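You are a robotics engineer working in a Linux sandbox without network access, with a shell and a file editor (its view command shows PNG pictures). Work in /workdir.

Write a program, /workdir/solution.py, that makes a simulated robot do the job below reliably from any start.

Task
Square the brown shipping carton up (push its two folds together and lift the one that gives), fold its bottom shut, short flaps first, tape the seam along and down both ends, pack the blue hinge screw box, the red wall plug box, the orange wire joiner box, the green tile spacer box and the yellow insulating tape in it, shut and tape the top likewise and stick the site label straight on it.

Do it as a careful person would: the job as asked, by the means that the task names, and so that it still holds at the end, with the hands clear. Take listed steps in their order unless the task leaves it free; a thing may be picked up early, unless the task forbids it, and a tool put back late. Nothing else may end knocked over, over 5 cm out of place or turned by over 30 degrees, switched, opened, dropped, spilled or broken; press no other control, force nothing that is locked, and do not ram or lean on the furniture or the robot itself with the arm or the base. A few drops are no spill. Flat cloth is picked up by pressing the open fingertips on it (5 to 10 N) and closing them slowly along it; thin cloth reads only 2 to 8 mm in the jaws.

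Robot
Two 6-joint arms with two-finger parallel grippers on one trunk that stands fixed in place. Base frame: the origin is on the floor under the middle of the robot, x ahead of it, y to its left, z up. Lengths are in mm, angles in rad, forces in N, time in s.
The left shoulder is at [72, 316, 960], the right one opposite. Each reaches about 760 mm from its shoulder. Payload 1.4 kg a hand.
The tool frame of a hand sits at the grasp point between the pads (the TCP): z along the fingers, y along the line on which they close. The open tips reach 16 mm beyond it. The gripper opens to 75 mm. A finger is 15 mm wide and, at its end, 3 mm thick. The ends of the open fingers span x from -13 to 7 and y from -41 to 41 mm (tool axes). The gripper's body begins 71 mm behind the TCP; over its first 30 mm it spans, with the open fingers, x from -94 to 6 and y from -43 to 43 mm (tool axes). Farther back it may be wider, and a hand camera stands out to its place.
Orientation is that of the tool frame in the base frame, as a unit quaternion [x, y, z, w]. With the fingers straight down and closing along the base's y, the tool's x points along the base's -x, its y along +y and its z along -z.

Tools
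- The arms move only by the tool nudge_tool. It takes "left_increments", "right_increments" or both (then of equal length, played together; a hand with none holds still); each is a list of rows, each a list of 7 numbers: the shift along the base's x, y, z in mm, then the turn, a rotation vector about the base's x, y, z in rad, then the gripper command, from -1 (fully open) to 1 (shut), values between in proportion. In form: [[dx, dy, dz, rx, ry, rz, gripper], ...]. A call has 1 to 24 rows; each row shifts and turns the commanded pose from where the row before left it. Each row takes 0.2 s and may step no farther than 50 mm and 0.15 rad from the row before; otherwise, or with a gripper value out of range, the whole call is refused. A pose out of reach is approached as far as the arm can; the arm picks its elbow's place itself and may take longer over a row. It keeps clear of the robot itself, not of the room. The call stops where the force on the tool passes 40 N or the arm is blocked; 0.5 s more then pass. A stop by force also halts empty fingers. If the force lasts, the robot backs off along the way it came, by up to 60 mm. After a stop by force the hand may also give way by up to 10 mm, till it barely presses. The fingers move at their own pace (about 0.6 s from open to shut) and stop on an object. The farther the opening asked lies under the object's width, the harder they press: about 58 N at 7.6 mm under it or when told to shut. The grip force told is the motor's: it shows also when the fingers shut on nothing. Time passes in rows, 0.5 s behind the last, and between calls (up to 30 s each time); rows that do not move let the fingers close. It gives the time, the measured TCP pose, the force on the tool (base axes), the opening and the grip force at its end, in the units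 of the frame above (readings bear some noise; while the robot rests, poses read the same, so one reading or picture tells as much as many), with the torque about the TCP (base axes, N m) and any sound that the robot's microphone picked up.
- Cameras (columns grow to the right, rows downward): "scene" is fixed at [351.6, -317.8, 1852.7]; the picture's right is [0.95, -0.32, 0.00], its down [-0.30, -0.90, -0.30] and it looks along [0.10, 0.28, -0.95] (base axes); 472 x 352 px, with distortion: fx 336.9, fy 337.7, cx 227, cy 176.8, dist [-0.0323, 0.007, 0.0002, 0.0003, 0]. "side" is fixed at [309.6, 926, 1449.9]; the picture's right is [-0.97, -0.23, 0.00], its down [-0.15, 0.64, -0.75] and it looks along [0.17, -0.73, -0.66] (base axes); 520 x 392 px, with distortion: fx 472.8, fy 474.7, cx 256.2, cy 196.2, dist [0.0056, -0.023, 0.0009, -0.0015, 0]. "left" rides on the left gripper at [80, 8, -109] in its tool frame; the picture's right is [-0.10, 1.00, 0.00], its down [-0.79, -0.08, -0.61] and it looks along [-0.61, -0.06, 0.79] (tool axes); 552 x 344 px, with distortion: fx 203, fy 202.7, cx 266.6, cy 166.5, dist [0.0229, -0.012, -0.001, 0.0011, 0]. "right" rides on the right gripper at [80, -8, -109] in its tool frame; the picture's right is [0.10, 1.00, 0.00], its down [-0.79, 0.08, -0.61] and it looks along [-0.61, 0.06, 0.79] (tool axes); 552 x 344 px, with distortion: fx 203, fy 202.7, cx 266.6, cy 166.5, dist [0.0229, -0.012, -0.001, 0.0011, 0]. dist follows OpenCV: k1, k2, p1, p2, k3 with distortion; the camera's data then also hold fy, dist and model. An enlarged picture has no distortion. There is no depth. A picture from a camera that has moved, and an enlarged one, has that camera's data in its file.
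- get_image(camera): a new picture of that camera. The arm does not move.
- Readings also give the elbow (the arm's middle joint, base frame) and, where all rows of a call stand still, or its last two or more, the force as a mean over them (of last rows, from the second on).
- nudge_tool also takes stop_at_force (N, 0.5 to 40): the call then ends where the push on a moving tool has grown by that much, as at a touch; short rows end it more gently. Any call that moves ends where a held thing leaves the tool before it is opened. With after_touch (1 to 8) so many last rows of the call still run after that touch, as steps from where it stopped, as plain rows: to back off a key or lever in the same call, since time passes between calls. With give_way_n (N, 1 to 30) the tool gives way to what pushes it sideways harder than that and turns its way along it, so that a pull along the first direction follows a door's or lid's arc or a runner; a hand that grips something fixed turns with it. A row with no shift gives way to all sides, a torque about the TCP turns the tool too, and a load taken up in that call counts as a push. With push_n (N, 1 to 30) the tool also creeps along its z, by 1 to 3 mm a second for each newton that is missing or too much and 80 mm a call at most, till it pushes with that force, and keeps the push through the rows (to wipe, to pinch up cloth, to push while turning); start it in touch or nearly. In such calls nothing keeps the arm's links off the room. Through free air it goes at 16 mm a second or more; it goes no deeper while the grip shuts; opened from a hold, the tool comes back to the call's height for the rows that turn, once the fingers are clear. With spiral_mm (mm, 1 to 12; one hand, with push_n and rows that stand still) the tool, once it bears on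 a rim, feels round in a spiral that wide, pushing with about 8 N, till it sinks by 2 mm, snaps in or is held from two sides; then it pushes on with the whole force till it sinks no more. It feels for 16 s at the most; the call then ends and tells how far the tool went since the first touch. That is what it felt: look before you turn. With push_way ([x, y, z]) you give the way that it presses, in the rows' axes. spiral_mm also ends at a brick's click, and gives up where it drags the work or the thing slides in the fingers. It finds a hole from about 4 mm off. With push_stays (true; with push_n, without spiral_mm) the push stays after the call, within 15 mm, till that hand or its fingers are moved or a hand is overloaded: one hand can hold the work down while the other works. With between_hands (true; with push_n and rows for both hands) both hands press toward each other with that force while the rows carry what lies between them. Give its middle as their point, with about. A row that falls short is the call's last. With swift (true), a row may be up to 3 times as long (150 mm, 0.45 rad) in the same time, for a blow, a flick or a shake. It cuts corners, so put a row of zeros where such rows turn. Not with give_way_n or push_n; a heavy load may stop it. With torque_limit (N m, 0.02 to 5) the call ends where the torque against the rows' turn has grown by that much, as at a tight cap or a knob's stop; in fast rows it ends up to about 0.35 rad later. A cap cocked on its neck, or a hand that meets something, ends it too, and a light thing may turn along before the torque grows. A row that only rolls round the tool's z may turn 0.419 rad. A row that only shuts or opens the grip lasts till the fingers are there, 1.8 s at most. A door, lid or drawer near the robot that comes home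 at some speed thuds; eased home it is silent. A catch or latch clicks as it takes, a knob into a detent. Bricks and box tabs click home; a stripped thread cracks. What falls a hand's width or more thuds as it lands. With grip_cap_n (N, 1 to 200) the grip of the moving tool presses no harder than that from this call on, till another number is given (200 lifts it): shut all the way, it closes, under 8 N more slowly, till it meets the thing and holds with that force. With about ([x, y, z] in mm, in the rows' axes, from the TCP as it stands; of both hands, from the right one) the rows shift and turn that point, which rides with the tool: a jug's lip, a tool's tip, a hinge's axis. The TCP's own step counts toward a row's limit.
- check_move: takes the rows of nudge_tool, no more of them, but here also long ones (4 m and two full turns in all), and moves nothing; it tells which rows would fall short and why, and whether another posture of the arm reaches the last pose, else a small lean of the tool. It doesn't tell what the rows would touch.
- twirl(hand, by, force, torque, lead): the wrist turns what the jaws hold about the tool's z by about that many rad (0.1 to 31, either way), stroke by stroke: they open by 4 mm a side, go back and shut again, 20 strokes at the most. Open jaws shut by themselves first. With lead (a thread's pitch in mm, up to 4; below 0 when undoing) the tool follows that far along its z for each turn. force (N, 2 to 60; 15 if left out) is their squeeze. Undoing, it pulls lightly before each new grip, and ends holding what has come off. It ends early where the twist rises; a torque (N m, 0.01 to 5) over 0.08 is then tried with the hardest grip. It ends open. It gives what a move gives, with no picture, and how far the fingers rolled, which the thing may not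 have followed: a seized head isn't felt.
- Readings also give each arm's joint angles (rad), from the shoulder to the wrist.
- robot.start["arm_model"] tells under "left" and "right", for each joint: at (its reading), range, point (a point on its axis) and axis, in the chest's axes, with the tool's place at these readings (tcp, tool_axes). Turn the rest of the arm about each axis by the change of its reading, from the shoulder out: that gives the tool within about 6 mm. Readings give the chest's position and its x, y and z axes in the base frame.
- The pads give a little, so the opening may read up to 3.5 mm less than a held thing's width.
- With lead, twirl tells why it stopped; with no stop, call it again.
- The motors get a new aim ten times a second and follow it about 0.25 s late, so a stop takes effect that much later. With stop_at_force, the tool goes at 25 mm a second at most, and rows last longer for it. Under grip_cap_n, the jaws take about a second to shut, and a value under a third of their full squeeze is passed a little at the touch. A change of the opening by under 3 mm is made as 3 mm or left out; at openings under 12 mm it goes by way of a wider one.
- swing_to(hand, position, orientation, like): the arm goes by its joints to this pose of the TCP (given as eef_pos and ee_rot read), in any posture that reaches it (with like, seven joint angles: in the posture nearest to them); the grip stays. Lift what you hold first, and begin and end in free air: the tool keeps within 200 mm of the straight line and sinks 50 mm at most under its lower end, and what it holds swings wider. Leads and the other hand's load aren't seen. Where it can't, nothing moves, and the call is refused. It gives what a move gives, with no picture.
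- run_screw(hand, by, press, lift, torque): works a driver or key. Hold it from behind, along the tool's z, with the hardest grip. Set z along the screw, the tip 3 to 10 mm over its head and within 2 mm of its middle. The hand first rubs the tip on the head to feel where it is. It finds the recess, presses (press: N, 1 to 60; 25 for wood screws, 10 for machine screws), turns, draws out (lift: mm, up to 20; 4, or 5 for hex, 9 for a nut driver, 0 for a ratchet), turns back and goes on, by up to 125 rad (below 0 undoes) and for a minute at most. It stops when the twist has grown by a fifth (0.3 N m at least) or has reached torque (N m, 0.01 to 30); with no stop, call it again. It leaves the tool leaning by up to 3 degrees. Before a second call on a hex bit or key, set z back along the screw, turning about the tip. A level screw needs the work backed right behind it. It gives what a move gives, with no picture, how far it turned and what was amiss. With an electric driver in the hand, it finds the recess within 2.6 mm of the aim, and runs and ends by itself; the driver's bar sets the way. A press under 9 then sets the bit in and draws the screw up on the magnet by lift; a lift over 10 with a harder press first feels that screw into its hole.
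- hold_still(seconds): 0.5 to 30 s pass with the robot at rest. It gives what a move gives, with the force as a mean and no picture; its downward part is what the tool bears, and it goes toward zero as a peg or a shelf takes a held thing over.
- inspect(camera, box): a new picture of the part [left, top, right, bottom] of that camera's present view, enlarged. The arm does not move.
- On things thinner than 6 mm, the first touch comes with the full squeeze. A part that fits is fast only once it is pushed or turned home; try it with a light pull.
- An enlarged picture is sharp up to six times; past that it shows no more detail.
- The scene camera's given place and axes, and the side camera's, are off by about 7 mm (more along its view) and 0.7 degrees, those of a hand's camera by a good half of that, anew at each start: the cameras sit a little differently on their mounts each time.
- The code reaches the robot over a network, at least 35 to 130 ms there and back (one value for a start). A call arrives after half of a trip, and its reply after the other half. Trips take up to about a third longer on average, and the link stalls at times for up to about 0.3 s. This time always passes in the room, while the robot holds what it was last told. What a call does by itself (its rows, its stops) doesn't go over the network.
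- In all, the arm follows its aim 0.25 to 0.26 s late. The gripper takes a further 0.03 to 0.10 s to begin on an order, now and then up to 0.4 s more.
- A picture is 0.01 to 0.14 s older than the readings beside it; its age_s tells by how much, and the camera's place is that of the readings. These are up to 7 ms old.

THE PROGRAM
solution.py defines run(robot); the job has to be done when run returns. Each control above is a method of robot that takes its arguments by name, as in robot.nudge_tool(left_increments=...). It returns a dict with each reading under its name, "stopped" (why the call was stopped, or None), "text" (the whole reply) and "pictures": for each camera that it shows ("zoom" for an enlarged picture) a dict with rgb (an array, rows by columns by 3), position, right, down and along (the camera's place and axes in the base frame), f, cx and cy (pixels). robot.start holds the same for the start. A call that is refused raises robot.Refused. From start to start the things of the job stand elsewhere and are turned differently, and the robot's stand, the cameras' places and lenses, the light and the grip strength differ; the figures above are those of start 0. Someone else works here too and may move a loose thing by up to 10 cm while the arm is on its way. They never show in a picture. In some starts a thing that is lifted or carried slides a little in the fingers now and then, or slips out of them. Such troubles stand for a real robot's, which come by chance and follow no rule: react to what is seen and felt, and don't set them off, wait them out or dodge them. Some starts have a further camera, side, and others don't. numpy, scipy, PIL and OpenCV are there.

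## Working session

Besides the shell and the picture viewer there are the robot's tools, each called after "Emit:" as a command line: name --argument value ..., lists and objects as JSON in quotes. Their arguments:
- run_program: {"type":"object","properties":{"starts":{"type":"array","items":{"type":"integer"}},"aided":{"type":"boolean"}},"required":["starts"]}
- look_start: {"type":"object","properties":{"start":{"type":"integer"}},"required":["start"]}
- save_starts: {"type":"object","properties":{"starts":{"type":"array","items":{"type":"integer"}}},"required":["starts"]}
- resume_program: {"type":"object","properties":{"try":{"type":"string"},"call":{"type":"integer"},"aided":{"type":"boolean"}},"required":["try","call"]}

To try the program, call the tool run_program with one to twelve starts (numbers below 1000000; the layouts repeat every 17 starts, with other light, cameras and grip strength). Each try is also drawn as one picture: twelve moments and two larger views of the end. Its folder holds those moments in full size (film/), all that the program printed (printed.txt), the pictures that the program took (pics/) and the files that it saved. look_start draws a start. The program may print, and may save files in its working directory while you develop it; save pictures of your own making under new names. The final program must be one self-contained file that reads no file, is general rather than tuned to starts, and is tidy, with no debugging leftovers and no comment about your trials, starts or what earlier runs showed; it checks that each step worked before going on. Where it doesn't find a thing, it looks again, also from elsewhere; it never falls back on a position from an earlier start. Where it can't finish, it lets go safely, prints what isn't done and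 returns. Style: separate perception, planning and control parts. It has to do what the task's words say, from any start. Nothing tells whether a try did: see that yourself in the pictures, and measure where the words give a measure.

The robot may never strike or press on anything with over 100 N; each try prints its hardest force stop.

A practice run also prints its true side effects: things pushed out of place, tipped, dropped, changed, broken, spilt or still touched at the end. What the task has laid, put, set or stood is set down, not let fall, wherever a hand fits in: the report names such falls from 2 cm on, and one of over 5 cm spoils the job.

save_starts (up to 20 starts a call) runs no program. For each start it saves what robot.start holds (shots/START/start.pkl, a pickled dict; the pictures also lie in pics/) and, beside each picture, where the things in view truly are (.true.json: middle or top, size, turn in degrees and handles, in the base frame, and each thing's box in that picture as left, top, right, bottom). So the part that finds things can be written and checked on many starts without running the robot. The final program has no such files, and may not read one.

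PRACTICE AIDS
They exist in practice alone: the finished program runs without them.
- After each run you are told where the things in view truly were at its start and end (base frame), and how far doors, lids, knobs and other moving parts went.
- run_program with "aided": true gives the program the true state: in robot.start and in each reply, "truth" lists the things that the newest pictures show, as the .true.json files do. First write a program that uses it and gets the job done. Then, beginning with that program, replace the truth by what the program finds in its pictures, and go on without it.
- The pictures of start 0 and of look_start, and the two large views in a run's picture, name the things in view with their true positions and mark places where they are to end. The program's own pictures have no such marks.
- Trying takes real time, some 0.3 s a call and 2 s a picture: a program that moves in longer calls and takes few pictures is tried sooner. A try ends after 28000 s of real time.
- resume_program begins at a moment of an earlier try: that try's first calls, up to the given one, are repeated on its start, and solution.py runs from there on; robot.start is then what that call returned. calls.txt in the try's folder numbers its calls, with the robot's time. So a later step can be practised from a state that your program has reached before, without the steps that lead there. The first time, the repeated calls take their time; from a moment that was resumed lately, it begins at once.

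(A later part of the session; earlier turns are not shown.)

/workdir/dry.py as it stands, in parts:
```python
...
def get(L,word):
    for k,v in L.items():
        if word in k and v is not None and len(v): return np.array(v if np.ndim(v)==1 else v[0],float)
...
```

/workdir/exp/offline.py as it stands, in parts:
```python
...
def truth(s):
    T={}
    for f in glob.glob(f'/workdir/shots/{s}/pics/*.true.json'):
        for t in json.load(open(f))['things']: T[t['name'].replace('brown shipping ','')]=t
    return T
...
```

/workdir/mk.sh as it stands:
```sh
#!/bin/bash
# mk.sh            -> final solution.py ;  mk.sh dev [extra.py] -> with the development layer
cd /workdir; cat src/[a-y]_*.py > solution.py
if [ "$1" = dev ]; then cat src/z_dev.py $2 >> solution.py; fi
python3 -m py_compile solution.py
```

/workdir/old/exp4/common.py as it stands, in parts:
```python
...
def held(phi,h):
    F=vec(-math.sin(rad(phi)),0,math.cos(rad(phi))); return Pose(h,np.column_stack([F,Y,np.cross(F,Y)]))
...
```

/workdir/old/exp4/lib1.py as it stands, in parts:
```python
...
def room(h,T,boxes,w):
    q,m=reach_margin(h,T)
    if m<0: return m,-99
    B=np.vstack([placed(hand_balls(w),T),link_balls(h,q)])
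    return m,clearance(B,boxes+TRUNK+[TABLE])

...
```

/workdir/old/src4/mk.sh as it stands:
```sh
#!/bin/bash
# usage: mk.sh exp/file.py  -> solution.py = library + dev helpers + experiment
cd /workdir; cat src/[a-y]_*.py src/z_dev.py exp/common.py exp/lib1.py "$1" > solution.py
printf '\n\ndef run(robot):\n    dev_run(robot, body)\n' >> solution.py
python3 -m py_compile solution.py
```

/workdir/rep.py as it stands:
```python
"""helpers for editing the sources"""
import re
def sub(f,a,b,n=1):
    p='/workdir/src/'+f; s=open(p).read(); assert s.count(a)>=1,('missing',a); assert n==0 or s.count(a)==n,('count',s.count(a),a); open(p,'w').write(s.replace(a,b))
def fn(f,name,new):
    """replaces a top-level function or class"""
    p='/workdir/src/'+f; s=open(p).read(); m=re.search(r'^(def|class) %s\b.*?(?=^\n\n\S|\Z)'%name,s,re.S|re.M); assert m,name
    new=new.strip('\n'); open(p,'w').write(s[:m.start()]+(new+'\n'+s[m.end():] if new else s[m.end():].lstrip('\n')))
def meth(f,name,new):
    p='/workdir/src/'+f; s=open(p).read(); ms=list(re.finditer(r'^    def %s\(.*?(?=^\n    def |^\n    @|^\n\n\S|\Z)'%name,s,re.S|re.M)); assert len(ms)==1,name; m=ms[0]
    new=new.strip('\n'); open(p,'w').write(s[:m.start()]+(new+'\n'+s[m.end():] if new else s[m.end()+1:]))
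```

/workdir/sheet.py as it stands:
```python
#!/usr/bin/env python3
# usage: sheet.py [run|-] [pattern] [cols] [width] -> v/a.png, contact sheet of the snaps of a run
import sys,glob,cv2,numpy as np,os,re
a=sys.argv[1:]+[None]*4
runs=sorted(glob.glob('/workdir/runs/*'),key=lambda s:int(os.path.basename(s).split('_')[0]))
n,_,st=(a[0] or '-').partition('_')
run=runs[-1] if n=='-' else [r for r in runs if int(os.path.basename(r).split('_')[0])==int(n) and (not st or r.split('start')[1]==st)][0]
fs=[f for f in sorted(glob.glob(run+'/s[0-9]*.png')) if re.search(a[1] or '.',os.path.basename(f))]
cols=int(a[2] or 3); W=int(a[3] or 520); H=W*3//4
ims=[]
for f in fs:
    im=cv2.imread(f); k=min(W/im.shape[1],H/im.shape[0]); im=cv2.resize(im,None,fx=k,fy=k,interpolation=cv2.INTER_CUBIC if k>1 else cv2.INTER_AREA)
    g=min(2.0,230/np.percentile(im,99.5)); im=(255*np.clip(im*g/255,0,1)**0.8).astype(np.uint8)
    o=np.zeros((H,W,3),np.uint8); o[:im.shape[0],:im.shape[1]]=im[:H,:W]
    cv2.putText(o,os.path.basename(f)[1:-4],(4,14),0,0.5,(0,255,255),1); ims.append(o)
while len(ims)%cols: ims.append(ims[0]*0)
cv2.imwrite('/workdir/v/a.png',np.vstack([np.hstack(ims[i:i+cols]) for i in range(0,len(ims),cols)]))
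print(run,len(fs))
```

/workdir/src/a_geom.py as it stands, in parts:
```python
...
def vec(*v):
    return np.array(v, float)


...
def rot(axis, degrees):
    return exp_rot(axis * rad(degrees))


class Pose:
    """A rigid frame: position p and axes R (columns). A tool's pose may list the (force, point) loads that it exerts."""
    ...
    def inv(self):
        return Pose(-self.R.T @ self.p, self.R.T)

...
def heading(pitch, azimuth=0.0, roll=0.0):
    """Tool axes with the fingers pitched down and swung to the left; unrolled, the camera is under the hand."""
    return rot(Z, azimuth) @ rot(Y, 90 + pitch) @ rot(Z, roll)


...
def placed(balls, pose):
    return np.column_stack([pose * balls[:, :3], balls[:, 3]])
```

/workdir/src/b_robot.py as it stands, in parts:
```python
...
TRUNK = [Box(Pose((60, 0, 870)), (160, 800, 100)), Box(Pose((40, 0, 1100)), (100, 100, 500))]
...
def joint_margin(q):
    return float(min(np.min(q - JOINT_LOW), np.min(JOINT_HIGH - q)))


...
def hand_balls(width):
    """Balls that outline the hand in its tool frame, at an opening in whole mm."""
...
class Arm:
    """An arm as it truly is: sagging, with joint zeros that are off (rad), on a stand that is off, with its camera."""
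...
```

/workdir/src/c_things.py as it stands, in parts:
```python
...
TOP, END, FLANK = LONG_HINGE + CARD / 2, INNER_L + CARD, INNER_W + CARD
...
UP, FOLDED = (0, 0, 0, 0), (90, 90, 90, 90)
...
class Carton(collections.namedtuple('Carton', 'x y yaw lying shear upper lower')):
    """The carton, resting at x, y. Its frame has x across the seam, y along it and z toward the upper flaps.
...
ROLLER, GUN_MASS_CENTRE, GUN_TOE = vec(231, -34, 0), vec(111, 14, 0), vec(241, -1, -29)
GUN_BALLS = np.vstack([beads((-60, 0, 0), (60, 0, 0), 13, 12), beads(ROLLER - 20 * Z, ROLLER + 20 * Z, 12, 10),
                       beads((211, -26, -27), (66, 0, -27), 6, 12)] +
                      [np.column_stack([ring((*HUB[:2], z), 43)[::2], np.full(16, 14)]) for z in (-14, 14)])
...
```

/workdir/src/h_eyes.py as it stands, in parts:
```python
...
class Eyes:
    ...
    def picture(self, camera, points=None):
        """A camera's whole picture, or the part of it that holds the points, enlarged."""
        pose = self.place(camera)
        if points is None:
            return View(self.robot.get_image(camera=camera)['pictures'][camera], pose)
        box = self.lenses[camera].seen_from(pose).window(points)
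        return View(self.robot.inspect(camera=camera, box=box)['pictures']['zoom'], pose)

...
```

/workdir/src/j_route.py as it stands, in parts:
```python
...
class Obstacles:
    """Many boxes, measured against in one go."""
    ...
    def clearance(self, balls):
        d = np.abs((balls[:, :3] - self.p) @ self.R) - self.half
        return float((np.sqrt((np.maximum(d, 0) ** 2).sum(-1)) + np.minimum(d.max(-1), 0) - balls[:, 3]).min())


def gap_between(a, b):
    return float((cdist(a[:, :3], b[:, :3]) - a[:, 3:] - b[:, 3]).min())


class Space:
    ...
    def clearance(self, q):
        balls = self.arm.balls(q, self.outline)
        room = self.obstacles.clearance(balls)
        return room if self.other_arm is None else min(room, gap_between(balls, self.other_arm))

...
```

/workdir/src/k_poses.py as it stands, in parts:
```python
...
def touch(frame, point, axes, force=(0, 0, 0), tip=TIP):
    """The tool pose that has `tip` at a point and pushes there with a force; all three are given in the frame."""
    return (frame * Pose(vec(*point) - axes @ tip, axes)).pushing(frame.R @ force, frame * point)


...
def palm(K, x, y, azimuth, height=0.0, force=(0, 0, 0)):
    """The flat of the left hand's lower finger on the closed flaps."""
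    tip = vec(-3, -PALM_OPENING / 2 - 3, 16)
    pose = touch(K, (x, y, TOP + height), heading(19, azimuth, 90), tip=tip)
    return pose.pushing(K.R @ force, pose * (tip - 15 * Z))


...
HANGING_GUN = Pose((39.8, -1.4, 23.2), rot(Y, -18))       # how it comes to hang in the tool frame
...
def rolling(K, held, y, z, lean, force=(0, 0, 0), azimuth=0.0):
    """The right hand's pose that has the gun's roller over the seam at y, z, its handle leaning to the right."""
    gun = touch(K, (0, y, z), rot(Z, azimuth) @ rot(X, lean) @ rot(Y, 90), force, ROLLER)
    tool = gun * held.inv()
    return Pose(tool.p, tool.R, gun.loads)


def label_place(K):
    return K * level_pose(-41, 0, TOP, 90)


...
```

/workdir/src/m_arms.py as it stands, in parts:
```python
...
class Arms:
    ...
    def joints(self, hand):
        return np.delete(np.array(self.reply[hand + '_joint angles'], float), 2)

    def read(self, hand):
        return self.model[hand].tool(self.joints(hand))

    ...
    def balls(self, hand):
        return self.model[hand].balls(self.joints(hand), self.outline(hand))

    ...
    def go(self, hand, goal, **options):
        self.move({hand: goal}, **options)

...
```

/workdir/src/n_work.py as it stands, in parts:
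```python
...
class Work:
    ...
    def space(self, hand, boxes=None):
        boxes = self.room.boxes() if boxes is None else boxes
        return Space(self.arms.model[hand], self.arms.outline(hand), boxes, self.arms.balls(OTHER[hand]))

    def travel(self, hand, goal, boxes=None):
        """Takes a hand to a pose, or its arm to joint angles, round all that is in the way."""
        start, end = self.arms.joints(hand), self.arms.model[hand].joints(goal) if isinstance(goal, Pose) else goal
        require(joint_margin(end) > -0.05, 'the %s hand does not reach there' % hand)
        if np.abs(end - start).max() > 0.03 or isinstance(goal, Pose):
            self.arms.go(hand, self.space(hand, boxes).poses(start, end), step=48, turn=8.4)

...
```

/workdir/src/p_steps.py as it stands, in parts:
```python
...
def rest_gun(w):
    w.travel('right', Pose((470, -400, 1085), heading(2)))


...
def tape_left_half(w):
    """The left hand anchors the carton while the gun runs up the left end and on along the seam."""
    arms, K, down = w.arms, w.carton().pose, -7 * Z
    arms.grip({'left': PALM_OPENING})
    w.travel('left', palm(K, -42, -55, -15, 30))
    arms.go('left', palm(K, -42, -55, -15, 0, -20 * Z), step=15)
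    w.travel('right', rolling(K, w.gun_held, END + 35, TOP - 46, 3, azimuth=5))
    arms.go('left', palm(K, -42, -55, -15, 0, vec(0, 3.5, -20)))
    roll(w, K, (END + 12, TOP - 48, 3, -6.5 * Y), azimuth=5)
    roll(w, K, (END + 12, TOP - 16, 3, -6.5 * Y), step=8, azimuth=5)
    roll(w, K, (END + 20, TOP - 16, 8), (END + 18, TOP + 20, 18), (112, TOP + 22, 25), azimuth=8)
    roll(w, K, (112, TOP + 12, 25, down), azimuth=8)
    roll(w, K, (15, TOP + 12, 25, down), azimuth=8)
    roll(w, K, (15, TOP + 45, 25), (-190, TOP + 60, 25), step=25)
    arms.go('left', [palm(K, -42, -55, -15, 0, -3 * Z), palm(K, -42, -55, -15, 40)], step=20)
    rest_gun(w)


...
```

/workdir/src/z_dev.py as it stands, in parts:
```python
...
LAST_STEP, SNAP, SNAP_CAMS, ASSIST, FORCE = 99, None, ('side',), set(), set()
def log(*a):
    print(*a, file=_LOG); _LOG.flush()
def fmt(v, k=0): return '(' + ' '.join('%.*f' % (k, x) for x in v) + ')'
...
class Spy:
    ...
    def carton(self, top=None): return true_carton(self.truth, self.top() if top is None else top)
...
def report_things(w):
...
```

```bash
cd /workdir; cat >> src/z_dev.py <<'E'
def stub_checks():
    """until the checks are written, a step counts as done once it has been acted"""
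    global taped, labelled
    def taped(w, hand): return (hand, w.room.carton.lower) in w.__dict__.setdefault('acted', set())
def gun_truth(w):
    t = SPY.truth.get('red tape gun'); T = w.arms.read('right')
    log('   GUN', t['n'], 'centre in tool', fmt(T.inv() * vec(*t['centre'])), 'handle', fmt(T.inv() * vec(*t['handles'][0])), 'yaw', t['yaw'], 'tilt', t['tilt'],
        'model centre', fmt(w.gun_held * vec(90, 17, 0)), 'handle', fmt(w.gun_held.p))
E
cat > exp/t1.py <<'E'
LAST_STEP=17; ASSIST={'carton'}; TRIES=1; SNAP='tape_(right|left)_half|put_gun|swing_over'; SNAP_CAMS=('side',)
stub_checks()
def after_step(w,i):
    if i in (12,31): w.acted.add(('right',w.room.carton.lower))
    if i in (13,32): w.acted.add(('left',w.room.carton.lower))
    if i in (11,12,13): w.eyes.picture('right'); gun_truth(w)
    if i==14: w.eyes.picture('scene'); report_things(w)
_roll=roll
def roll(w,*a,**k):
    _roll(w,*a,**k); w.eyes.picture('right'); gun_truth(w)
E
./mk.sh dev exp/t1.py; ./dry.py 0 -s 1 17
```

```text
== layout 0 calls 128 robot 333 s cpu 14
1 flat at [520. 100.   0.] from [520. 100. -90.]
9 fold_long_flaps:245 rc -8
9 fold_long_flaps:268 lc -13
9 fold_long_flaps:269 lc -13
11 take_gun:301 ro 1
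12 rest_gun:320 ro -3
13 tape_left_half:349 rm3 -13
13 tape_left_half:351 rm3 4
13 tape_left_half:352 rm3 -13 rc -14
13 rest_gun:320 ro -3
```

```bash
cd /workdir; cat exp/offline.py; cat > /tmp/a.py <<'E'
exec(open('/workdir/exp/offline.py').read())
np.set_printoptions(precision=2,suppress=True)
A=Arm('right')
for lower in (UP,FOLDED):
  for sy in (-15,-30,-45):
    K=Carton(440,sy,0,False,0,FOLDED,lower).pose
    for st,az in (((END+35,TOP-46,3),5),((END+12,TOP-48,3,-6.5*Y),5),((END+12,TOP-16,3,-6.5*Y),5),((END+20,TOP-16,8),8),((END+18,TOP+20,18),8),((112,TOP+22,25),8)):
        P=rolling(K,HANGING_GUN,*st,azimuth=az); print(lower[0],sy,st[:3],P.p.round(),P.R[:,2],A.joints(P))
E
python3 /tmp/a.py
```

```text
import glob,pickle,json,sys,os
for f in sorted(glob.glob('/workdir/src/[a-y]_*.py')): exec(compile(open(f).read(),f,'exec'))
np.set_printoptions(precision=1,suppress=True,linewidth=200)
def start(s): return pickle.load(open(f'/workdir/shots/{s}/start.pkl','rb'))
def truth(s):
    T={}
    for f in glob.glob(f'/workdir/shots/{s}/pics/*.true.json'):
        for t in json.load(open(f))['things']: T[t['name'].replace('brown shipping ','')]=t
    return T
def rundir(n): return glob.glob('/workdir/runs/%03d_*'%n)[0]
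def bright(im): return (255*np.clip(im*min(2.5,230/np.percentile(im,99.5))/255,0,1)**0.8).astype(np.uint8)
def grid(ims,cols):
    ims=list(ims)
    while len(ims)%cols: ims.append(ims[0]*0)
    return np.vstack([np.hstack(ims[i:i+cols]) for i in range(0,len(ims),cols)])
def show(im,name='a'): cv2.imwrite(f'/workdir/v/{name}.png',im[...,::-1] if im.ndim==3 else im)
def snaps(n,pat=''):
    return [pickle.load(open(f,'rb')) for f in sorted(glob.glob(rundir(n)+'/s[0-9]*%s*.pkl'%pat))]
def rpose(rd,h): return Pose(rd[h+'_eef_pos'],Rotation.from_quat(rd[h+'_ee_rot']).as_matrix())
def draw_balls(im,v,B,k=1,col=(0,255,0)):
    uv=v.project(B[:,:3]); d=(v.pose.inv()*B[:,:3])[:,2]
    for (a,b),dd,r in zip(uv,d,B[:,3]):
        if dd>10: cv2.circle(im,(int((a+.5)*k),int((b+.5)*k)),max(1,int(k*r*v.K[0,0]/dd)),col,1)

def snaps2(n,s,pat=''):
    return [pickle.load(open(f,'rb')) for f in sorted(glob.glob('/workdir/runs/%03d_start%d/s[0-9]*%s*.pkl'%(n,s,pat)))]
def draw_boxes(v,boxes,hidden=None,k=2,col=(0,255,0),im=None):
    if im is None: im=cv2.resize(bright(v.rgb),None,fx=k,fy=k,interpolation=cv2.INTER_CUBIC)
    P=box_edges(boxes,14); ok=in_sight(v.pose.p,P[:,2],boxes,hidden)
    for u in (v.project(P[ok,2])+.5)*k-.5: cv2.circle(im,(int(u[0]*8),int(u[1]*8)),8,col,-1,cv2.LINE_AA,3)
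    return im
0 -15 (158.5, 6.75, 3) [ 428.  163. 1160.] [ 0.95  0.1  -0.31] [1.1  0.89 0.23 1.   2.49 0.53]
0 -15 (135.5, 4.75, 3) [ 428.  140. 1158.] [ 0.95  0.1  -0.31] [1.08 0.79 0.4  0.92 2.47 0.51]
0 -15 (135.5, 36.75, 3) [ 428.  140. 1190.] [ 0.95  0.1  -0.31] [1.07 0.83 0.23 1.05 2.47 0.51]
0 -15 (143.5, 36.75, 8) [ 431.  124. 1191.] [ 0.94  0.17 -0.31] [1.03 0.67 0.5  0.87 2.36 0.51]
0 -15 (141.5, 72.75, 18) [ 438.   74. 1222.] [ 0.93  0.23 -0.29] [0.93 0.4  0.84 0.72 2.22 0.59]
0 -15 (112, 74.75, 25) [ 442.   12. 1216.] [ 0.92  0.26 -0.28] [0.79 0.12 1.27 0.51 2.06 0.63]
0 -30 (158.5, 6.75, 3) [ 428.  148. 1160.] [ 0.95  0.1  -0.31] [1.08 0.88 0.23 1.   2.47 0.52]
0 -30 (135.5, 4.75, 3) [ 428.  125. 1158.] [ 0.95  0.1  -0.31] [1.06 0.64 0.67 0.78 2.45 0.5 ]
0 -30 (135.5, 36.75, 3) [ 428.  125. 1190.] [ 0.95  0.1  -0.31] [1.06 0.81 0.23 1.05 2.45 0.5 ]
0 -30 (143.5, 36.75, 8) [ 431.  109. 1191.] [ 0.94  0.17 -0.31] [1.01 0.55 0.71 0.77 2.35 0.5 ]
0 -30 (141.5, 72.75, 18) [ 438.   59. 1222.] [ 0.93  0.23 -0.29] [0.91 0.33 0.94 0.68 2.2  0.58]
0 -30 (112, 74.75, 25) [ 442.   -3. 1216.] [ 0.92  0.26 -0.28] [0.76 0.08 1.32 0.5  2.04 0.62]
0 -45 (158.5, 6.75, 3) [ 428.  133. 1160.] [ 0.95  0.1  -0.31] [1.07 0.72 0.53 0.86 2.46 0.5 ]
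0 -45 (135.5, 4.75, 3) [ 428.  110. 1158.] [ 0.95  0.1  -0.31] [1.04 0.55 0.83 0.71 2.44 0.48]
0 -45 (135.5, 36.75, 3) [ 428.  110. 1190.] [ 0.95  0.1  -0.31] [1.04 0.73 0.37 0.99 2.44 0.48]
0 -45 (143.5, 36.75, 8) [ 431.   94. 1191.] [ 0.94  0.17 -0.31] [1.   0.47 0.84 0.71 2.33 0.48]
0 -45 (141.5, 72.75, 18) [ 438.   44. 1222.] [ 0.93  0.23 -0.29] [0.88 0.27 1.02 0.65 2.18 0.57]
0 -45 (112, 74.75, 25) [ 442.  -18. 1216.] [ 0.92  0.26 -0.28] [0.73 0.03 1.37 0.49 2.01 0.61]
90 -15 (158.5, 6.75, 3) [ 428.  163. 1077.] [ 0.95  0.1  -0.31] [1.1  0.69 0.93 0.51 2.49 0.53]
90 -15 (135.5, 4.75, 3) [ 428.  140. 1075.] [ 0.95  0.1  -0.31] [1.08 0.57 1.13 0.41 2.47 0.51]
90 -15 (135.5, 36.75, 3) [ 428.  140. 1107.] [ 0.95  0.1  -0.31] [1.08 0.6  0.95 0.55 2.47 0.51]
90 -15 (143.5, 36.75, 8) [ 431.  124. 1108.] [ 0.94  0.17 -0.31] [1.04 0.46 1.2  0.38 2.36 0.51]
90 -15 (141.5, 72.75, 18) [ 438.   74. 1139.] [ 0.93  0.23 -0.29] [0.93 0.25 1.4  0.31 2.23 0.59]
90 -15 (112, 74.75, 25) [ 442.   12. 1133.] [ 0.92  0.26 -0.28] [0.8  0.04 1.7  0.16 2.07 0.63]
90 -30 (158.5, 6.75, 3) [ 428.  148. 1077.] [ 0.95  0.1  -0.31] [1.09 0.61 1.06 0.44 2.48 0.52]
90 -30 (135.5, 4.75, 3) [ 428.  125. 1075.] [ 0.95  0.1  -0.31] [1.06 0.51 1.23 0.36 2.46 0.5 ]
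90 -30 (135.5, 36.75, 3) [ 428.  125. 1107.] [ 0.95  0.1  -0.31] [1.06 0.53 1.07 0.5  2.46 0.5 ]
90 -30 (143.5, 36.75, 8) [ 431.  109. 1108.] [ 0.94  0.17 -0.31] [1.02 0.4  1.29 0.34 2.35 0.5 ]
90 -30 (141.5, 72.75, 18) [ 438.   59. 1139.] [ 0.93  0.23 -0.29] [0.91 0.2  1.46 0.29 2.2  0.58]
90 -30 (112, 74.75, 25) [ 442.   -3. 1133.] [ 0.92  0.26 -0.28] [ 0.77 -0.    1.75  0.16  2.04  0.62]
90 -45 (158.5, 6.75, 3) [ 428.  133. 1077.] [ 0.95  0.1  -0.31] [1.07 0.55 1.17 0.39 2.46 0.51]
90 -45 (135.5, 4.75, 3) [ 428.  110. 1075.] [ 0.95  0.1  -0.31] [1.05 0.45 1.32 0.32 2.44 0.49]
90 -45 (135.5, 36.75, 3) [ 428.  110. 1107.] [ 0.95  0.1  -0.31] [1.05 0.47 1.17 0.45 2.44 0.49]
90 -45 (143.5, 36.75, 8) [ 431.   94. 1108.] [ 0.94  0.17 -0.31] [1.   0.34 1.36 0.31 2.33 0.49]
90 -45 (141.5, 72.75, 18) [ 438.   44. 1139.] [ 0.93  0.23 -0.29] [0.89 0.15 1.52 0.28 2.18 0.57]
90 -45 (112, 74.75, 25) [ 442.  -18. 1133.] [ 0.92  0.26 -0.28] [ 0.73 -0.04  1.79  0.15  2.01  0.61]
```

```bash
cd /workdir; python3 - <<'E'
from rep import *
fn('k_poses.py','rolling','''
def rolling(K, held, y, z, lean, force=(0, 0, 0), azimuth=0.0, skew=0.0):
    """The right hand's pose that has the gun's roller over the seam at y, z; its handle leans to the right, and back by `skew`."""
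    gun = touch(K, (0, y, z), rot(Y, -skew) @ rot(Z, azimuth) @ rot(X, lean) @ rot(Y, 90), force, ROLLER)
    tool = gun * held.inv()
    return Pose(tool.p, tool.R, gun.loads)
''')
fn('p_steps.py','roll','''
def roll(w, K, *stations, step=12.0, **slant):
    """Takes the gun's roller through stations (y, z, lean, force)."""
    w.arms.go('right', [rolling(K, w.gun_held, *station, **slant) for station in stations], step=step)
''')
sub('p_steps.py','''TOP - 46, 3, azimuth=5))''','''TOP - 46, 3, azimuth=5, skew=14))''')
sub('p_steps.py','''-6.5 * Y), azimuth=5)''','''-6.5 * Y), azimuth=5, skew=14)''')
sub('p_steps.py','''step=8, azimuth=5)''','''step=8, azimuth=5, skew=14)''')
sub('p_steps.py','''roll(w, K, (END + 20, TOP - 16, 8), (END + 18, TOP + 20, 18), (112, TOP + 22, 25), azimuth=8)''','''roll(w, K, (END + 20, TOP - 16, 8), (END + 18, TOP + 22, 18), azimuth=8, skew=14)
    roll(w, K, (112, TOP + 22, 25), azimuth=8)''')
sub('p_steps.py','''Pose((470, -400, 1085), heading(2))''','''Pose((470, -400, 1110), heading(2))''')
E
./dry.py 0 -s 1 14 -v | grep -E '^(12|13|14)'
```

```text
12 tape_right_half:328 lm4 38 lo 75 lt 264 lc 33 gap 312
12 tape_right_half:330 lm6 38 lo 75 lt 189 lc -2 gap 297
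12 tape_right_half:332 rm3 95 ro 68 rt 84 rc 23 gap 41
12 tape_right_half:333 rm3 88 ro 68 rt 189 rc 0 gap 39
12 tape_right_half:334 rm5 79 ro 70 rt 189 rc -0 gap 171
12 tape_right_half:335 rm5 53 ro 71 rt 157 rc 6 gap 171
12 tape_right_half:336 rm5 55 ro 74 rt 157 rc -0 gap 205
12 tape_right_half:337 rm5 55 ro 75 rt 122 rc -0 gap 211
12 tape_right_half:338 rm5 54 ro 72 rt 122 rc 4 gap 215
12 tape_right_half:339 lm6 38 lo 75 lt 189 lc 1 gap 223
12 rest_gun:320 rm3 74 ro 18 rt 90 rc 116 gap 244
13 carton:44 lm4 32 lo 75 lt 244 lc 59 gap 407
13 tape_left_half:347 lm4 39 lo 38 lt 219 lc 31 gap 196
13 tape_left_half:348 lm5 66 lo 39 lt 189 lc 1 gap 196
13 tape_left_half:349 rm5 31 ro 6 rt 98 rc 18 gap 3
13 tape_left_half:350 lm5 66 lo 39 lt 189 lc 1 gap 3
13 tape_left_half:351 rm5 33 ro 13 rt 124 rc -2 gap 1
13 tape_left_half:352 rm5 33 ro 12 rt 156 rc -2 gap 23
13 tape_left_half:353 rm5 44 ro 19 rt 156 rc 5 gap 17
13 tape_left_half:354 rm3 91 ro 75 rt 199 rc 10 gap 83
13 tape_left_half:355 rm3 97 ro 75 rt 189 rc 0 gap 76
13 tape_left_half:356 rm4 109 ro 75 rt 189 rc 0 gap 41
13 tape_left_half:357 rm4 85 ro 73 rt 222 rc 33 gap 51
13 tape_left_half:358 lm5 66 lo 38 lt 189 lc 1 gap 78
13 rest_gun:320 rm3 74 ro 18 rt 90 rc 92 gap 96
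14 put_gun_back:369 rm4 72 ro 39 rt 61 rc 149 gap 131
14 put_gun_back:371 rm4 48 ro 71 rt 156 rc 142 gap 127
14 put_gun_back:373 rm3 79 ro 25 rt 24 rc 125 gap 128
14 put_gun_back:376 rm4 50 ro 46 rt 114 rc 123 gap 140
```

```bash
cd /workdir; cat > /tmp/a.py <<'E'
exec(open('/workdir/exp/offline.py').read())
np.set_printoptions(precision=2,suppress=True)
A=Arm('right'); L=Arm('left'); tr=Obstacles(TRUNK)
for held in (HANGING_GUN,Pose((39.8,-1.4,23.2),rot(Y,-29))):
 out=np.vstack([hand_balls(22),placed(GUN_BALLS,held)])
 for lower in (UP,FOLDED):
  for sx,sy in ((440,-15),(440,-35),(460,-15),(460,-35)):
    K=Carton(sx,sy,0,False,0,FOLDED,lower).pose
    s=''
    for skew in (0,5,9,14):
      res=[]
      for paz in (-15,-5):
        ql=L.joints(palm(K,-42,-55,paz)); LB=L.balls(ql,hand_balls(60)); m=g=t=999
        for st,az in (((END+35,TOP-46,3),5),((END+12,TOP-48,3,-6.5*Y),5),((END+12,TOP-16,3,-6.5*Y),5),((END+20,TOP-16,8),8),((END+18,TOP+20,18),8)):
          P=rolling(K,held,*st,azimuth=az,skew=skew); q=A.joints(P); B=A.balls(q,out); m=min(m,joint_margin(q)); g=min(g,gap_between(B,LB)); t=min(t,tr.clearance(B))
        res.append('%3.0f/%3.0f'%(g,100*joint_margin(ql)))
      s+=' | sk%d m%3.0f t%3.0f g %s'%(skew,100*m,t,' '.join(res))
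    print(lower[0],sx,sy,s)
E
python3 /tmp/a.py
```

```text
0 440 -15  | sk0 m-13 t 46 g  15/ 66   7/ 50 | sk5 m 21 t 34 g  47/ 66  37/ 50 | sk9 m 39 t 21 g  32/ 66  33/ 50 | sk14 m 31 t  6 g   1/ 66   0/ 50
0 440 -35  | sk0 m-13 t 47 g  12/ 64   4/ 48 | sk5 m 45 t 36 g  45/ 64  49/ 48 | sk9 m 41 t 24 g  30/ 64  35/ 48 | sk14 m 33 t 11 g   2/ 64   3/ 48
0 460 -15  | sk0 m-13 t 45 g  22/ 70  12/ 53 | sk5 m  7 t 42 g  46/ 70  30/ 53 | sk9 m 43 t 30 g  39/ 70  32/ 53 | sk14 m 35 t 17 g  10/ 70   3/ 53
0 460 -35  | sk0 m-13 t 47 g  19/ 68   8/ 51 | sk5 m 38 t 45 g  52/ 68  47/ 51 | sk9 m 45 t 35 g  36/ 68  41/ 51 | sk14 m 37 t 20 g  11/ 68   8/ 51
90 440 -15  | sk0 m 55 t 47 g  47/ 66  41/ 49 | sk5 m 46 t 32 g  19/ 66  16/ 49 | sk9 m 39 t 22 g  -7/ 66 -11/ 49 | sk14 m 31 t  6 g -42/ 66 -43/ 49
90 440 -35  | sk0 m 57 t 50 g  53/ 64  49/ 48 | sk5 m 48 t 37 g  23/ 64  22/ 48 | sk9 m 40 t 24 g  -2/ 64  -6/ 48 | sk14 m 32 t 10 g -36/ 64 -39/ 48
90 460 -15  | sk0 m 50 t 54 g  48/ 70  42/ 53 | sk5 m 49 t 41 g  25/ 70  20/ 53 | sk9 m 43 t 30 g  -2/ 70  -4/ 53 | sk14 m 35 t 18 g -38/ 70 -38/ 53
90 460 -35  | sk0 m 60 t 60 g  56/ 68  51/ 51 | sk5 m 51 t 45 g  29/ 68  27/ 51 | sk9 m 44 t 34 g   3/ 68  -0/ 51 | sk14 m 36 t 19 g -33/ 68 -34/ 51
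0 440 -15  | sk0 m-13 t 48 g  14/ 66   9/ 50 | sk5 m-13 t 44 g  22/ 66  14/ 50 | sk9 m-13 t 34 g  26/ 66  16/ 50 | sk14 m 22 t 18 g  13/ 66  18/ 50
0 440 -35  | sk0 m-13 t 49 g  13/ 64   7/ 48 | sk5 m-13 t 49 g  19/ 64  12/ 48 | sk9 m-13 t 37 g  25/ 64  13/ 48 | sk14 m 44 t 22 g  10/ 64  15/ 48
0 460 -15  | sk0 m-13 t 47 g  23/ 70  16/ 53 | sk5 m-13 t 47 g  30/ 70  20/ 53 | sk9 m-13 t 41 g  31/ 70  18/ 53 | sk14 m 15 t 28 g  20/ 70  26/ 53
0 460 -35  | sk0 m-13 t 48 g  20/ 68  13/ 51 | sk5 m-13 t 48 g  26/ 68  16/ 51 | sk9 m-13 t 46 g  32/ 68  16/ 51 | sk14 m 42 t 31 g  17/ 68  22/ 51
90 440 -15  | sk0 m-13 t 40 g  47/ 66  33/ 49 | sk5 m 35 t 44 g  47/ 66  45/ 49 | sk9 m 52 t 32 g  30/ 66  30/ 49 | sk14 m 43 t 18 g   1/ 66  -2/ 49
90 440 -35  | sk0 m 16 t 50 g  67/ 64  57/ 48 | sk5 m 56 t 49 g  44/ 64  48/ 48 | sk9 m 54 t 36 g  27/ 64  31/ 48 | sk14 m 44 t 20 g   4/ 64   5/ 48
90 460 -15  | sk0 m-13 t 39 g  50/ 70  33/ 53 | sk5 m 25 t 50 g  51/ 70  43/ 53 | sk9 m 55 t 42 g  36/ 70  34/ 53 | sk14 m 46 t 26 g   7/ 70   5/ 53
90 460 -35  | sk0 m-13 t 40 g  50/ 68  33/ 51 | sk5 m 49 t 57 g  51/ 68  55/ 51 | sk9 m 57 t 45 g  33/ 68  38/ 51 | sk14 m 47 t 31 g  12/ 68  12/ 51
```

```bash
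cd /workdir; python3 - <<'E'
from rep import *
sub('k_poses.py','''def label_place(K):''','''def left_end_skew(space, K, held):
    """The skew that leaves the right arm the most reach and the most room while the gun runs up the left end."""
    def ease(skew):
        joints = [space.arm.joints(rolling(K, held, END + y, TOP + z, 3, azimuth=5, skew=skew)) for y, z in ((35, -46), (12, -16))]
        return min(min(space.clearance(q), 100 * joint_margin(q)) for q in joints)

    return max(range(-6, 21, 2), key=ease)


def label_place(K):''')
sub('p_steps.py','skew=14','skew=skew',0)
sub('p_steps.py','''    w.travel('right', rolling(K, w.gun_held, END + 35''','''    skew = left_end_skew(w.space('right', []), K, w.gun_held)
    w.travel('right', rolling(K, w.gun_held, END + 35''')
E
./dry.py 0 -s 1 14 -v | grep -E '^(13)';  ./mk.sh dev exp/t1.py
```

```text
13 carton:44 lm4 32 lo 75 lt 244 lc 59 gap 407
13 tape_left_half:347 lm4 39 lo 38 lt 219 lc 31 gap 196
13 tape_left_half:348 lm5 66 lo 39 lt 189 lc 1 gap 196
13 tape_left_half:350 rm3 35 ro 30 rt 101 rc 21 gap 52
13 tape_left_half:351 lm5 66 lo 39 lt 189 lc 1 gap 52
13 tape_left_half:352 rm5 46 ro 35 rt 127 rc -2 gap 50
13 tape_left_half:353 rm3 32 ro 34 rt 159 rc -2 gap 49
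13 tape_left_half:354 rm5 57 ro 43 rt 159 rc 5 gap 43
13 tape_left_half:355 rm3 91 ro 75 rt 199 rc 10 gap 83
13 tape_left_half:356 rm3 97 ro 75 rt 189 rc 0 gap 76
13 tape_left_half:357 rm4 109 ro 75 rt 189 rc 0 gap 41
13 tape_left_half:358 rm4 85 ro 73 rt 222 rc 33 gap 51
13 tape_left_half:359 lm5 66 lo 38 lt 189 lc 1 gap 78
13 rest_gun:320 rm3 74 ro 18 rt 90 rc 92 gap 96
```

Emit:
resume_program --try "062_start0" --call 123 --aided true

```text
start 0: the program ran to its end; ended at 517 s after 129 calls; force stops 0; side effects: none; picture: runs/063_start0/film.png
truly, at the start (base frame, mm): brown shipping carton middle [520.0, 100.0, 742.0], turned -90.0 degrees; blue hinge screw box middle [398.0, 312.0, 759.0], turned 68.0 degrees; brown shipping carton inside top [475.0, 100.0, 828.0], turned -90.0 degrees; red wall plug box middle [418.0, 500.0, 760.0], turned -6.0 degrees; orange wire joiner box middle [703.0, 355.0, 758.0], turned -160.0 degrees; green tile spacer box middle [525.0, 311.0, 757.0], turned -90.0 degrees; yellow insulating tape middle [632.0, 482.0, 749.0], turned -110.0 degrees; site label middle [440.0, -415.0, 815.0], turned -90.0 degrees; brown shipping carton back bottom flap middle [426.0, -70.0, 752.0], turned to 0.0 degrees (shut 90.0, open 0.0); brown shipping carton right bottom flap middle [430.0, -105.0, 745.0], turned to -0.0 degrees (shut 90.0, open 0.0); brown shipping carton front bottom flap middle [426.0, 100.0, 742.0], turned to 0.0 degrees (shut 90.0, open 0.0); brown shipping carton left bottom flap middle [430.0, 135.0, 749.0], turned to 0.0 degrees (shut 90.0, open 0.0); brown shipping carton back wall middle [520.0, -70.0, 752.0], turned to 178.0 degrees (shut 90.0, open 0.0); brown shipping carton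 left wall middle [520.0, 135.0, 749.0], turned to 2.0 degrees (shut 90.0, open 0.0); brown shipping carton back top flap middle [614.0, -70.0, 752.0], turned to 0.0 degrees (shut 90.0, open 0.0); brown shipping carton front top flap middle [614.0, 100.0, 742.0], turned to 0.0 degrees (shut 90.0, open 0.0)
truly, at the end (base frame, mm): brown shipping carton middle [592.0, 47.0, 783.0], turned -73.0 degrees; blue hinge screw box middle [398.0, 312.0, 759.0], turned 68.0 degrees; brown shipping carton inside top [499.0, 19.0, 797.0], turned -73.0 degrees; red wall plug box middle [418.0, 500.0, 760.0], turned -6.0 degrees; orange wire joiner box middle [703.0, 355.0, 758.0], turned -160.0 degrees; green tile spacer box middle [528.0, 327.0, 757.0], turned -85.0 degrees; yellow insulating tape middle [632.0, 482.0, 749.0], turned -110.0 degrees; site label middle [440.0, -415.0, 815.0], turned -90.0 degrees; label feeder middle [466.0, -415.0, 777.0], turned -90.0 degrees; red tape gun middle [548.0, -322.0, 789.0], turned -52.0 degrees
truly, parts that move: brown shipping carton back bottom flap turns from 90 (shut) to 0 (open) degrees: 0 at the start, -11.9 to 90.3 on the way, 50.7 at the end; brown shipping carton right bottom flap turns from 90 (shut) to 0 (open) degrees: -0 at the start, -0 to 119.7 on the way, 87.4 at the end; brown shipping carton front bottom flap turns from 90 (shut) to 0 (open) degrees: 0 at the start, -1.8 to 90.3 on the way, 50.7 at the end; brown shipping carton left bottom flap turns from 90 (shut) to 0 (open) degrees: 0 at the start, 0 to 122.4 on the way, 87.3 at the end; brown shipping carton back wall turns from 90 (shut) to 0 (open) degrees: 178 at the start, 45 to 178 on the way, 90.1 at the end; brown shipping carton left wall turns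 from 90 (shut) to 0 (open) degrees: 2 at the start, 2 to 135 on the way, 89.9 at the end; brown shipping carton back top flap turns from 90 (shut) to 0 (open) degrees: 0 at the start, -1.8 to 8 on the way, 1.5 at the end; brown shipping carton front top flap turns from 90 (shut) to 0 (open) degrees: 0 at the start, -7.8 to 4.4 on the way, 0.5 at the end
gave up at 17 setting the carton in place a short flap is not between the fingers
```

```bash
cd /workdir; ./lg 63 11 17; ./sheet.py 63 'side' 6 330
```

```text
##### 063_start0
== 11 taking the tape gun (resume at 123, t=304)
#124 take_gun:3 R(289 -515 1067) e(2 0 0) F(1 1 1) w74.9 | S(439 -15) y-1.0 s-2 (48 53 89 89)
#125 take_gun:6 R(433 -316 882) e(0 -3 2) F(0 1 0) w74.9
#127 take_gun:14 R(433 -314 879) e(0 -2 -1) F(-1 0 0) w42.9
#128 take_gun:15 R(437 -314 759) e(5 -1 9) F(-2 2 4) w42.9
#129 take_gun:16 R(438 -313 753) e(11 1 11) F(2 2 4) w42.7
#130 take_gun:16 R(438 -312 752) e(17 2 13) F(3 2 5) w42.6
#131 take_gun:16 R(438 -312 751) e(22 4 14) F(4 3 7) w42.6
#132 take_gun:17 R(420 -317 740) e(4 -1 3) F(0 0 1) w22.1
#133 take_gun:19 R(461 -311 971) e(-115 -9 -110) F(0 1 -2) w22.1
#134 take_gun:19 R(568 -305 1033) e(-8 -3 -48) F(1 0 -3) w21.9
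#135 take_gun:20 R(567 -304 1032) e(-8 -2 -49) F(0 -1 -4) w21.8
   GUN 136 centre in tool (98 16 50) handle (7 -1 30) yaw -1.0 tilt 88 model centre (125 16 51) handle (40 -1 23)
== 12 taping the bottom's right half (resume at 135, t=330)
   SEEN S(440 -14) y-0.8 s-2 (48 53 89 89)  TRUE S(439 -15) y-1.0 s-2 (48 53 89 89)
#138 tape_right_half:4 L(289 509 1064) e(2 -1 0) F(0 0 -1) w60.0
#139 tape_right_half:5 L(489 64 1049) e(2 0 4) F(0 0 2) w60.0
#141 tape_right_half:7 L(484 66 952) e(-3 2 -7) F(-1 1 16) w58.9 | S(444 -14) y0.0 s-2 (88 90 90 90)
#143 tape_right_half:9 R(445 -175 1158) e(1 -3 -8) F(2 1 -2) w21.8
#145 tape_right_half:10 R(442 -176 1130) e(-2 -4 -13) F(-1 -1 2) w21.8 | S(444 -14) y0.0 s-2 (90 90 90 90)
   GUN 147 centre in tool (95 19 49) handle (4 1 28) yaw 98.0 tilt 95 model centre (125 16 51) handle (40 -1 23)
#148 tape_right_half:11 R(443 -338 1089) e(1 -11 -38) F(0 0 -3) w21.8 | S(444 -14) y0.0 s-2 (88 90 90 90) heard: rip
   GUN 150 centre in tool (95 16 51) handle (4 0 30) yaw 97.0 tilt 97 model centre (125 16 51) handle (40 -1 23)
#151 tape_right_half:12 R(443 -388 1055) e(2 0 -1) F(-1 0 -3) w21.8
   GUN 153 centre in tool (96 16 51) handle (4 0 30) yaw 95.0 tilt 93 model centre (125 16 51) handle (40 -1 23)
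#154 tape_right_half:13 R(432 -355 1050) e(-9 27 -7) F(2 -2 -4) w21.8
   GUN 156 centre in tool (94 16 51) handle (3 -1 30) yaw 102.0 tilt 95 model centre (125 16 51) handle (40 -1 23)
#157 tape_right_half:14 R(430 -348 1023) e(-11 33 2) F(0 0 0) w21.8
   GUN 159 centre in tool (94 17 51) handle (3 0 29) yaw 102.0 tilt 96 model centre (125 16 51) handle (40 -1 23)
#160 tape_right_half:15 R(442 -334 1249) e(0 -1 -4) F(-1 0 -6) w21.8 heard: snap
   GUN 162 centre in tool (95 14 49) handle (5 -2 30) yaw 102.0 tilt 96 model centre (125 16 51) handle (40 -1 23)
#163 tape_right_half:16 L(488 62 1014) e(0 -1 -6) F(2 0 -2) w60.0 | S(441 -14) y0.0 s-2 (52 53 89 89) heard: rip
#165 rest_gun:1 R(487 -401 1107) e(1 -1 -4) F(0 -1 -3) w21.8
   GUN 166 centre in tool (97 15 49) handle (6 -1 30) yaw 1.0 tilt 81 model centre (125 16 51) handle (40 -1 23)
== 13 taping the bottom's left half (resume at 165, t=368)
#167 carton:4 L(288 508 1063) e(1 -3 -1) F(0 0 -1) w60.0
   SEEN S(442 -13) y-0.1 s-2 (53 53 89 89)  TRUE S(441 -14) y0.0 s-2 (52 53 89 89)
#169 tape_left_half:4 L(417 -68 1007) e(6 3 17) F(1 -1 1) w59.8 | S(415 -42) y-2.0 s-1 (58 53 88 88)
#171 tape_left_half:5 L(406 -63 951) e(-4 7 -9) F(-4 3 21) w58.6 | S(390 -34) y-1.0 s-1 (90 53 90 90) tilt89
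#173 tape_left_half:7 R(432 152 1165) e(14 -15 8) F(2 3 -2) w21.8 | S(391 -34) y-1.0 s-1 (90 53 90 90) tilt88 the right forearm leant on something, up to 10 N
#175 tape_left_half:8 L(408 -62 950) e(-3 8 -10) F(-2 0 19) w58.6 the left forearm leant on something, up to 9 N
#177 tape_left_half:9 R(432 119 1159) e(14 -24 5) F(2 8 -1) w22.1 | S(391 -35) y-1.0 s-1 (90 53 90 90) tilt88 the right forearm leant on something, up to 11 N
   GUN 179 centre in tool (96 27 44) handle (5 5 26) yaw 75.0 tilt 89 model centre (125 16 51) handle (40 -1 23)
#180 tape_left_half:10 R(421 118 1179) e(3 -25 -7) F(0 9 1) w22.1 | S(391 -37) y-2.0 s-2 (90 48 90 90) tilt88 the right forearm leant on something, up to 6 N
   GUN 182 centre in tool (96 27 46) handle (6 5 26) yaw -86.0 tilt 90 model centre (125 16 51) handle (40 -1 23)
#183 tape_left_half:11 R(429 79 1217) e(1 0 -4) F(0 1 -4) w21.8
   GUN 185 centre in tool (100 18 49) handle (8 2 28) yaw 98.0 tilt 89 model centre (125 16 51) handle (40 -1 23)
#186 tape_left_half:12 R(460 19 1211) e(0 2 -2) F(3 3 -1) w21.8
   GUN 188 centre in tool (100 17 49) handle (9 1 29) yaw 112.0 tilt 95 model centre (125 16 51) handle (40 -1 23)
#189 tape_left_half:13 R(455 12 1177) e(-5 -5 -26) F(-1 0 3) w21.8 | S(391 -37) y-2.0 s-2 (90 48 90 90) tilt89
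   GUN 191 centre in tool (98 19 48) handle (7 3 27) yaw 124.0 tilt 99 model centre (125 16 51) handle (40 -1 23)
#192 tape_left_half:14 R(452 -72 1170) e(-8 8 -33) F(0 0 -1) w21.8 | S(392 -37) y-2.0 s-2 (90 48 90 90) tilt89
   GUN 194 centre in tool (101 21 42) handle (8 3 27) yaw 133.0 tilt 104 model centre (125 16 51) handle (40 -1 23)
#195 tape_left_half:15 R(450 -293 1246) e(2 -6 -5) F(-1 1 -4) w21.8 | S(392 -37) y-2.0 s-2 (90 48 90 90) tilt88
   GUN 197 centre in tool (101 16 41) handle (8 -1 29) yaw 113.0 tilt 100 model centre (125 16 51) handle (40 -1 23)
#198 tape_left_half:16 L(411 -69 998) e(0 2 -2) F(0 0 0) w59.8 | S(399 -41) y-2.0 s-2 (62 48 89 89) tilt89
#200 rest_gun:1 R(489 -403 1108) e(3 -3 -3) F(1 -1 -3) w21.8 | S(398 -41) y-2.0 s-2 (62 48 89 89) tilt89
   GUN 201 centre in tool (102 16 42) handle (10 -1 29) yaw 0.0 tilt 85 model centre (125 16 51) handle (40 -1 23)
== 14 putting the tape gun back (resume at 200, t=413)
#202 put_gun_back:3 R(625 -306 1073) e(-1 -3 -3) F(-3 0 -4) w21.8
#204 put_gun_back:5 R(626 -306 998) e(0 -3 -18) F(-3 0 -3) w21.8 | S(398 -41) y-2.0 s-2 (61 48 89 89) tilt89
#206 put_gun_back:6 R(626 -306 998) e(0 -3 -17) F(-1 -1 -2) w21.9
#207 put_gun_back:7 R(496 -310 931) e(78 3 168) F(0 0 0) w7.4 stopped in row 13 (right hand): the held thing left the tool; the commanded pose is now the measured one
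   !! step failed: the move was stopped: stopped in row 13 (right hand): the held thing left the tool; the commanded pose is now the measured one
#210 recover:1 L(412 -70 1001) e(1 1 1) F(0 0 1) w74.9 R(497 -311 932) e(1 -1 1) F(0 0 0) w22.1 | S(396 -41) y-2.0 s-2 (66 48 89 89) tilt87
#211 recover:2 L(311 506 1057) e(24 -4 -6) F(2 1 1) w74.9 | S(505 139) y22.0 s0 (51 48 88 87)
#212 recover:2 L(287 511 1061) e(0 1 -2) F(3 0 0) w74.9
#213 recover:2 R(289 -513 1065) e(2 3 -2) F(-2 1 -3) w22.1
   !! TROUBLE at carton:6 the carton is not to be made out
   SEEN none  TRUE S(505 139) y22.0 s0 (51 48 88 87)
== 15 laying it down (resume at 213, t=433)
#215 take_by_end_walls:1 L(287 510 1063) e(0 0 -1) F(0 -1 0) w0.0 R(287 -514 1068) e(0 1 1) F(0 0 0) w0.0
#216 take_by_end_walls:3 L(394 262 867) e(2 3 2) F(0 1 1) w0.0 | S(505 139) y22.0 s0 (51 43 88 87)
#217 take_by_end_walls:3 R(508 -26 866) e(1 -1 1) F(0 0 0) w0.0
#218 take_by_end_walls:4 L(403 233 866) e(-1 2 1) F(-2 6 0) w0.0 R(494 3 867) e(-2 0 2) F(0 -5 2) w0.0 | S(505 140) y21.0 s0 (51 43 88 87)
#219 swing_over:12 L(413 232 902) e(-1 1 -2) F(-1 4 -4) w0.0 R(505 2 902) e(-1 -1 -3) F(1 -5 0) w0.0 | S(518 140) y21.0 s0 (51 43 88 87) tilt104
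#221 swing_over:12 L(442 232 942) e(-2 1 -3) F(-2 4 -2) w0.0 R(535 3 946) e(-1 0 2) F(-3 -5 0) w0.0 | L(495 121) y21.0 s0 (51 43 88 87) tilt158
#223 swing_over:12 L(449 111 944) e(1 2 0) F(1 6 -1) w0.0 R(450 -138 944) e(2 0 0) F(1 -5 -2) w0.0 | L(452 -13) y-1.0 s0 (51 43 88 87) tilt178
#225 swing_over:12 L(472 108 898) e(-1 0 12) F(-2 5 3) w0.0 R(475 -140 896) e(2 -2 9) F(-2 -6 3) w0.0 | L(475 -15) y0.0 s0 (51 43 88 87)
#227 swing_over:13 L(472 142 885) e(-1 -1 -2) F(-2 -1 1) w0.0 R(472 -171 886) e(-1 2 -1) F(-1 0 0) w0.0 | L(474 -15) y0.0 s0 (51 43 88 87)
#229 carton:4 R(287 -514 1064) e(0 1 -2) F(1 0 0) w0.0 | L(474 -16) y0.0 s0 (1 -1 0 1)
#230 carton:4 L(287 508 1058) e(0 -2 -6) F(1 -1 0) w0.0
   SEEN L(476 -16) y0.0 s0 (0 0 0 0)  TRUE L(474 -16) y0.0 s0 (1 -1 0 1)
== 16 standing it upright (resume at 230, t=466)
#232 stand_up:4 L(286 509 1058) e(-2 -1 -5) F(0 0 0) w44.5
#233 stand_up:5 L(323 -28 929) e(1 1 1) F(0 0 2) w44.5
#234 stand_up:7 L(363 -28 913) e(-1 1 -2) F(-2 2 2) w44.5
#235 stand_up:8 L(364 -29 913) e(0 0 -1) F(0 0 2) w17.8 | L(474 -16) y0.0 s0 (1 1 0 1)
#236 stand_up:10 L(375 -32 955) e(4 -3 15) F(0 -1 0) w3.0 | L(480 -18) y1.0 s0 (1 -8 0 1) tilt169
#237 stand_up:12 L(498 -34 966) e(-29 -5 62) F(-2 2 0) w3.0 | S(439 -17) y-1.0 s0 (1 1 0 1) tilt105
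#238 stand_up:12 L(541 -35 930) e(14 -6 27) F(-5 1 2) w3.0 | S(462 -18) y-1.0 s0 (1 4 0 1) tilt92
#239 stand_up:14 L(536 -33 921) e(9 -4 17) F(0 0 2) w30.1 | S(462 -18) y-1.0 s0 (1 3 0 1) tilt92
#240 stand_up:15 L(525 17 936) e(2 -1 -4) F(4 -1 0) w30.1 | S(444 6) y3.0 s0 (1 2 0 1) tilt93
#241 carton:4 L(289 512 1063) e(2 2 0) F(0 -2 -1) w30.1 | S(505 37) y15.0 s0 (1 2 0 1) tilt54
   SEEN L(470 26) y-1.0 s10 (0 0 0 0)  TRUE S(505 37) y15.0 s0 (1 2 0 1)
   !! carton seen wrongly
== 17 setting the carton in place (resume at 241, t=495)
#243 carry_by_short_flaps:2 L(288 511 1062) e(1 1 -1) F(2 1 1) w40.0 R(287 -515 1066) e(0 0 -1) F(0 0 1) w40.0
#244 carry_by_short_flaps:4 L(464 161 949) e(-2 4 3) F(-2 1 -1) w40.0 | S(507 22) y17.0 s0 (1 0 1 1) tilt54
#245 carry_by_short_flaps:4 R(529 -81 952) e(0 -2 6) F(-3 -2 0) w40.0 | S(508 23) y17.0 s0 (2 0 2 0) tilt54
#246 carry_by_short_flaps:5 L(491 166 922) e(10 9 25) F(-2 3 6) w39.7 R(560 -72 946) e(16 6 48) F(1 0 11) w39.8 | L(599 43) y17.0 s2 (8 0 2 0) tilt44
#247 carry_by_short_flaps:6 L(480 159 897) e(-1 2 0) F(-1 1 0) w0.0 R(549 -75 920) e(5 3 23) F(-2 0 4) w0.0 | L(605 49) y17.0 s1 (2 0 1 0) tilt34
   !! TROUBLE at carry_by_short_flaps:7 a short flap is not between the fingers
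   !! step failed: a short flap is not between the fingers
#249 recover:1 L(480 158 897) e(-1 1 0) F(-1 1 0) w15.0 R(549 -75 919) e(5 3 22) F(1 0 5) w15.0 | L(604 51) y17.0 s0 (2 0 1 0) tilt34
#250 recover:2 R(290 -515 1069) e(2 1 3) F(2 0 1) w15.0 | L(604 51) y17.0 s0 (2 0 1 0) tilt35
#251 recover:2 L(288 511 1064) e(1 1 0) F(1 2 1) w15.0 | S(509 21) y17.0 s0 (2 0 1 0) tilt55
   SEEN S(496 31) y16.7 s11 (-1 17 5 -7)  TRUE S(509 21) y17.0 s0 (2 0 1 0)
   !! carton seen wrongly
GAVE UP a short flap is not between the fingers
/workdir/runs/063_start0 32
```

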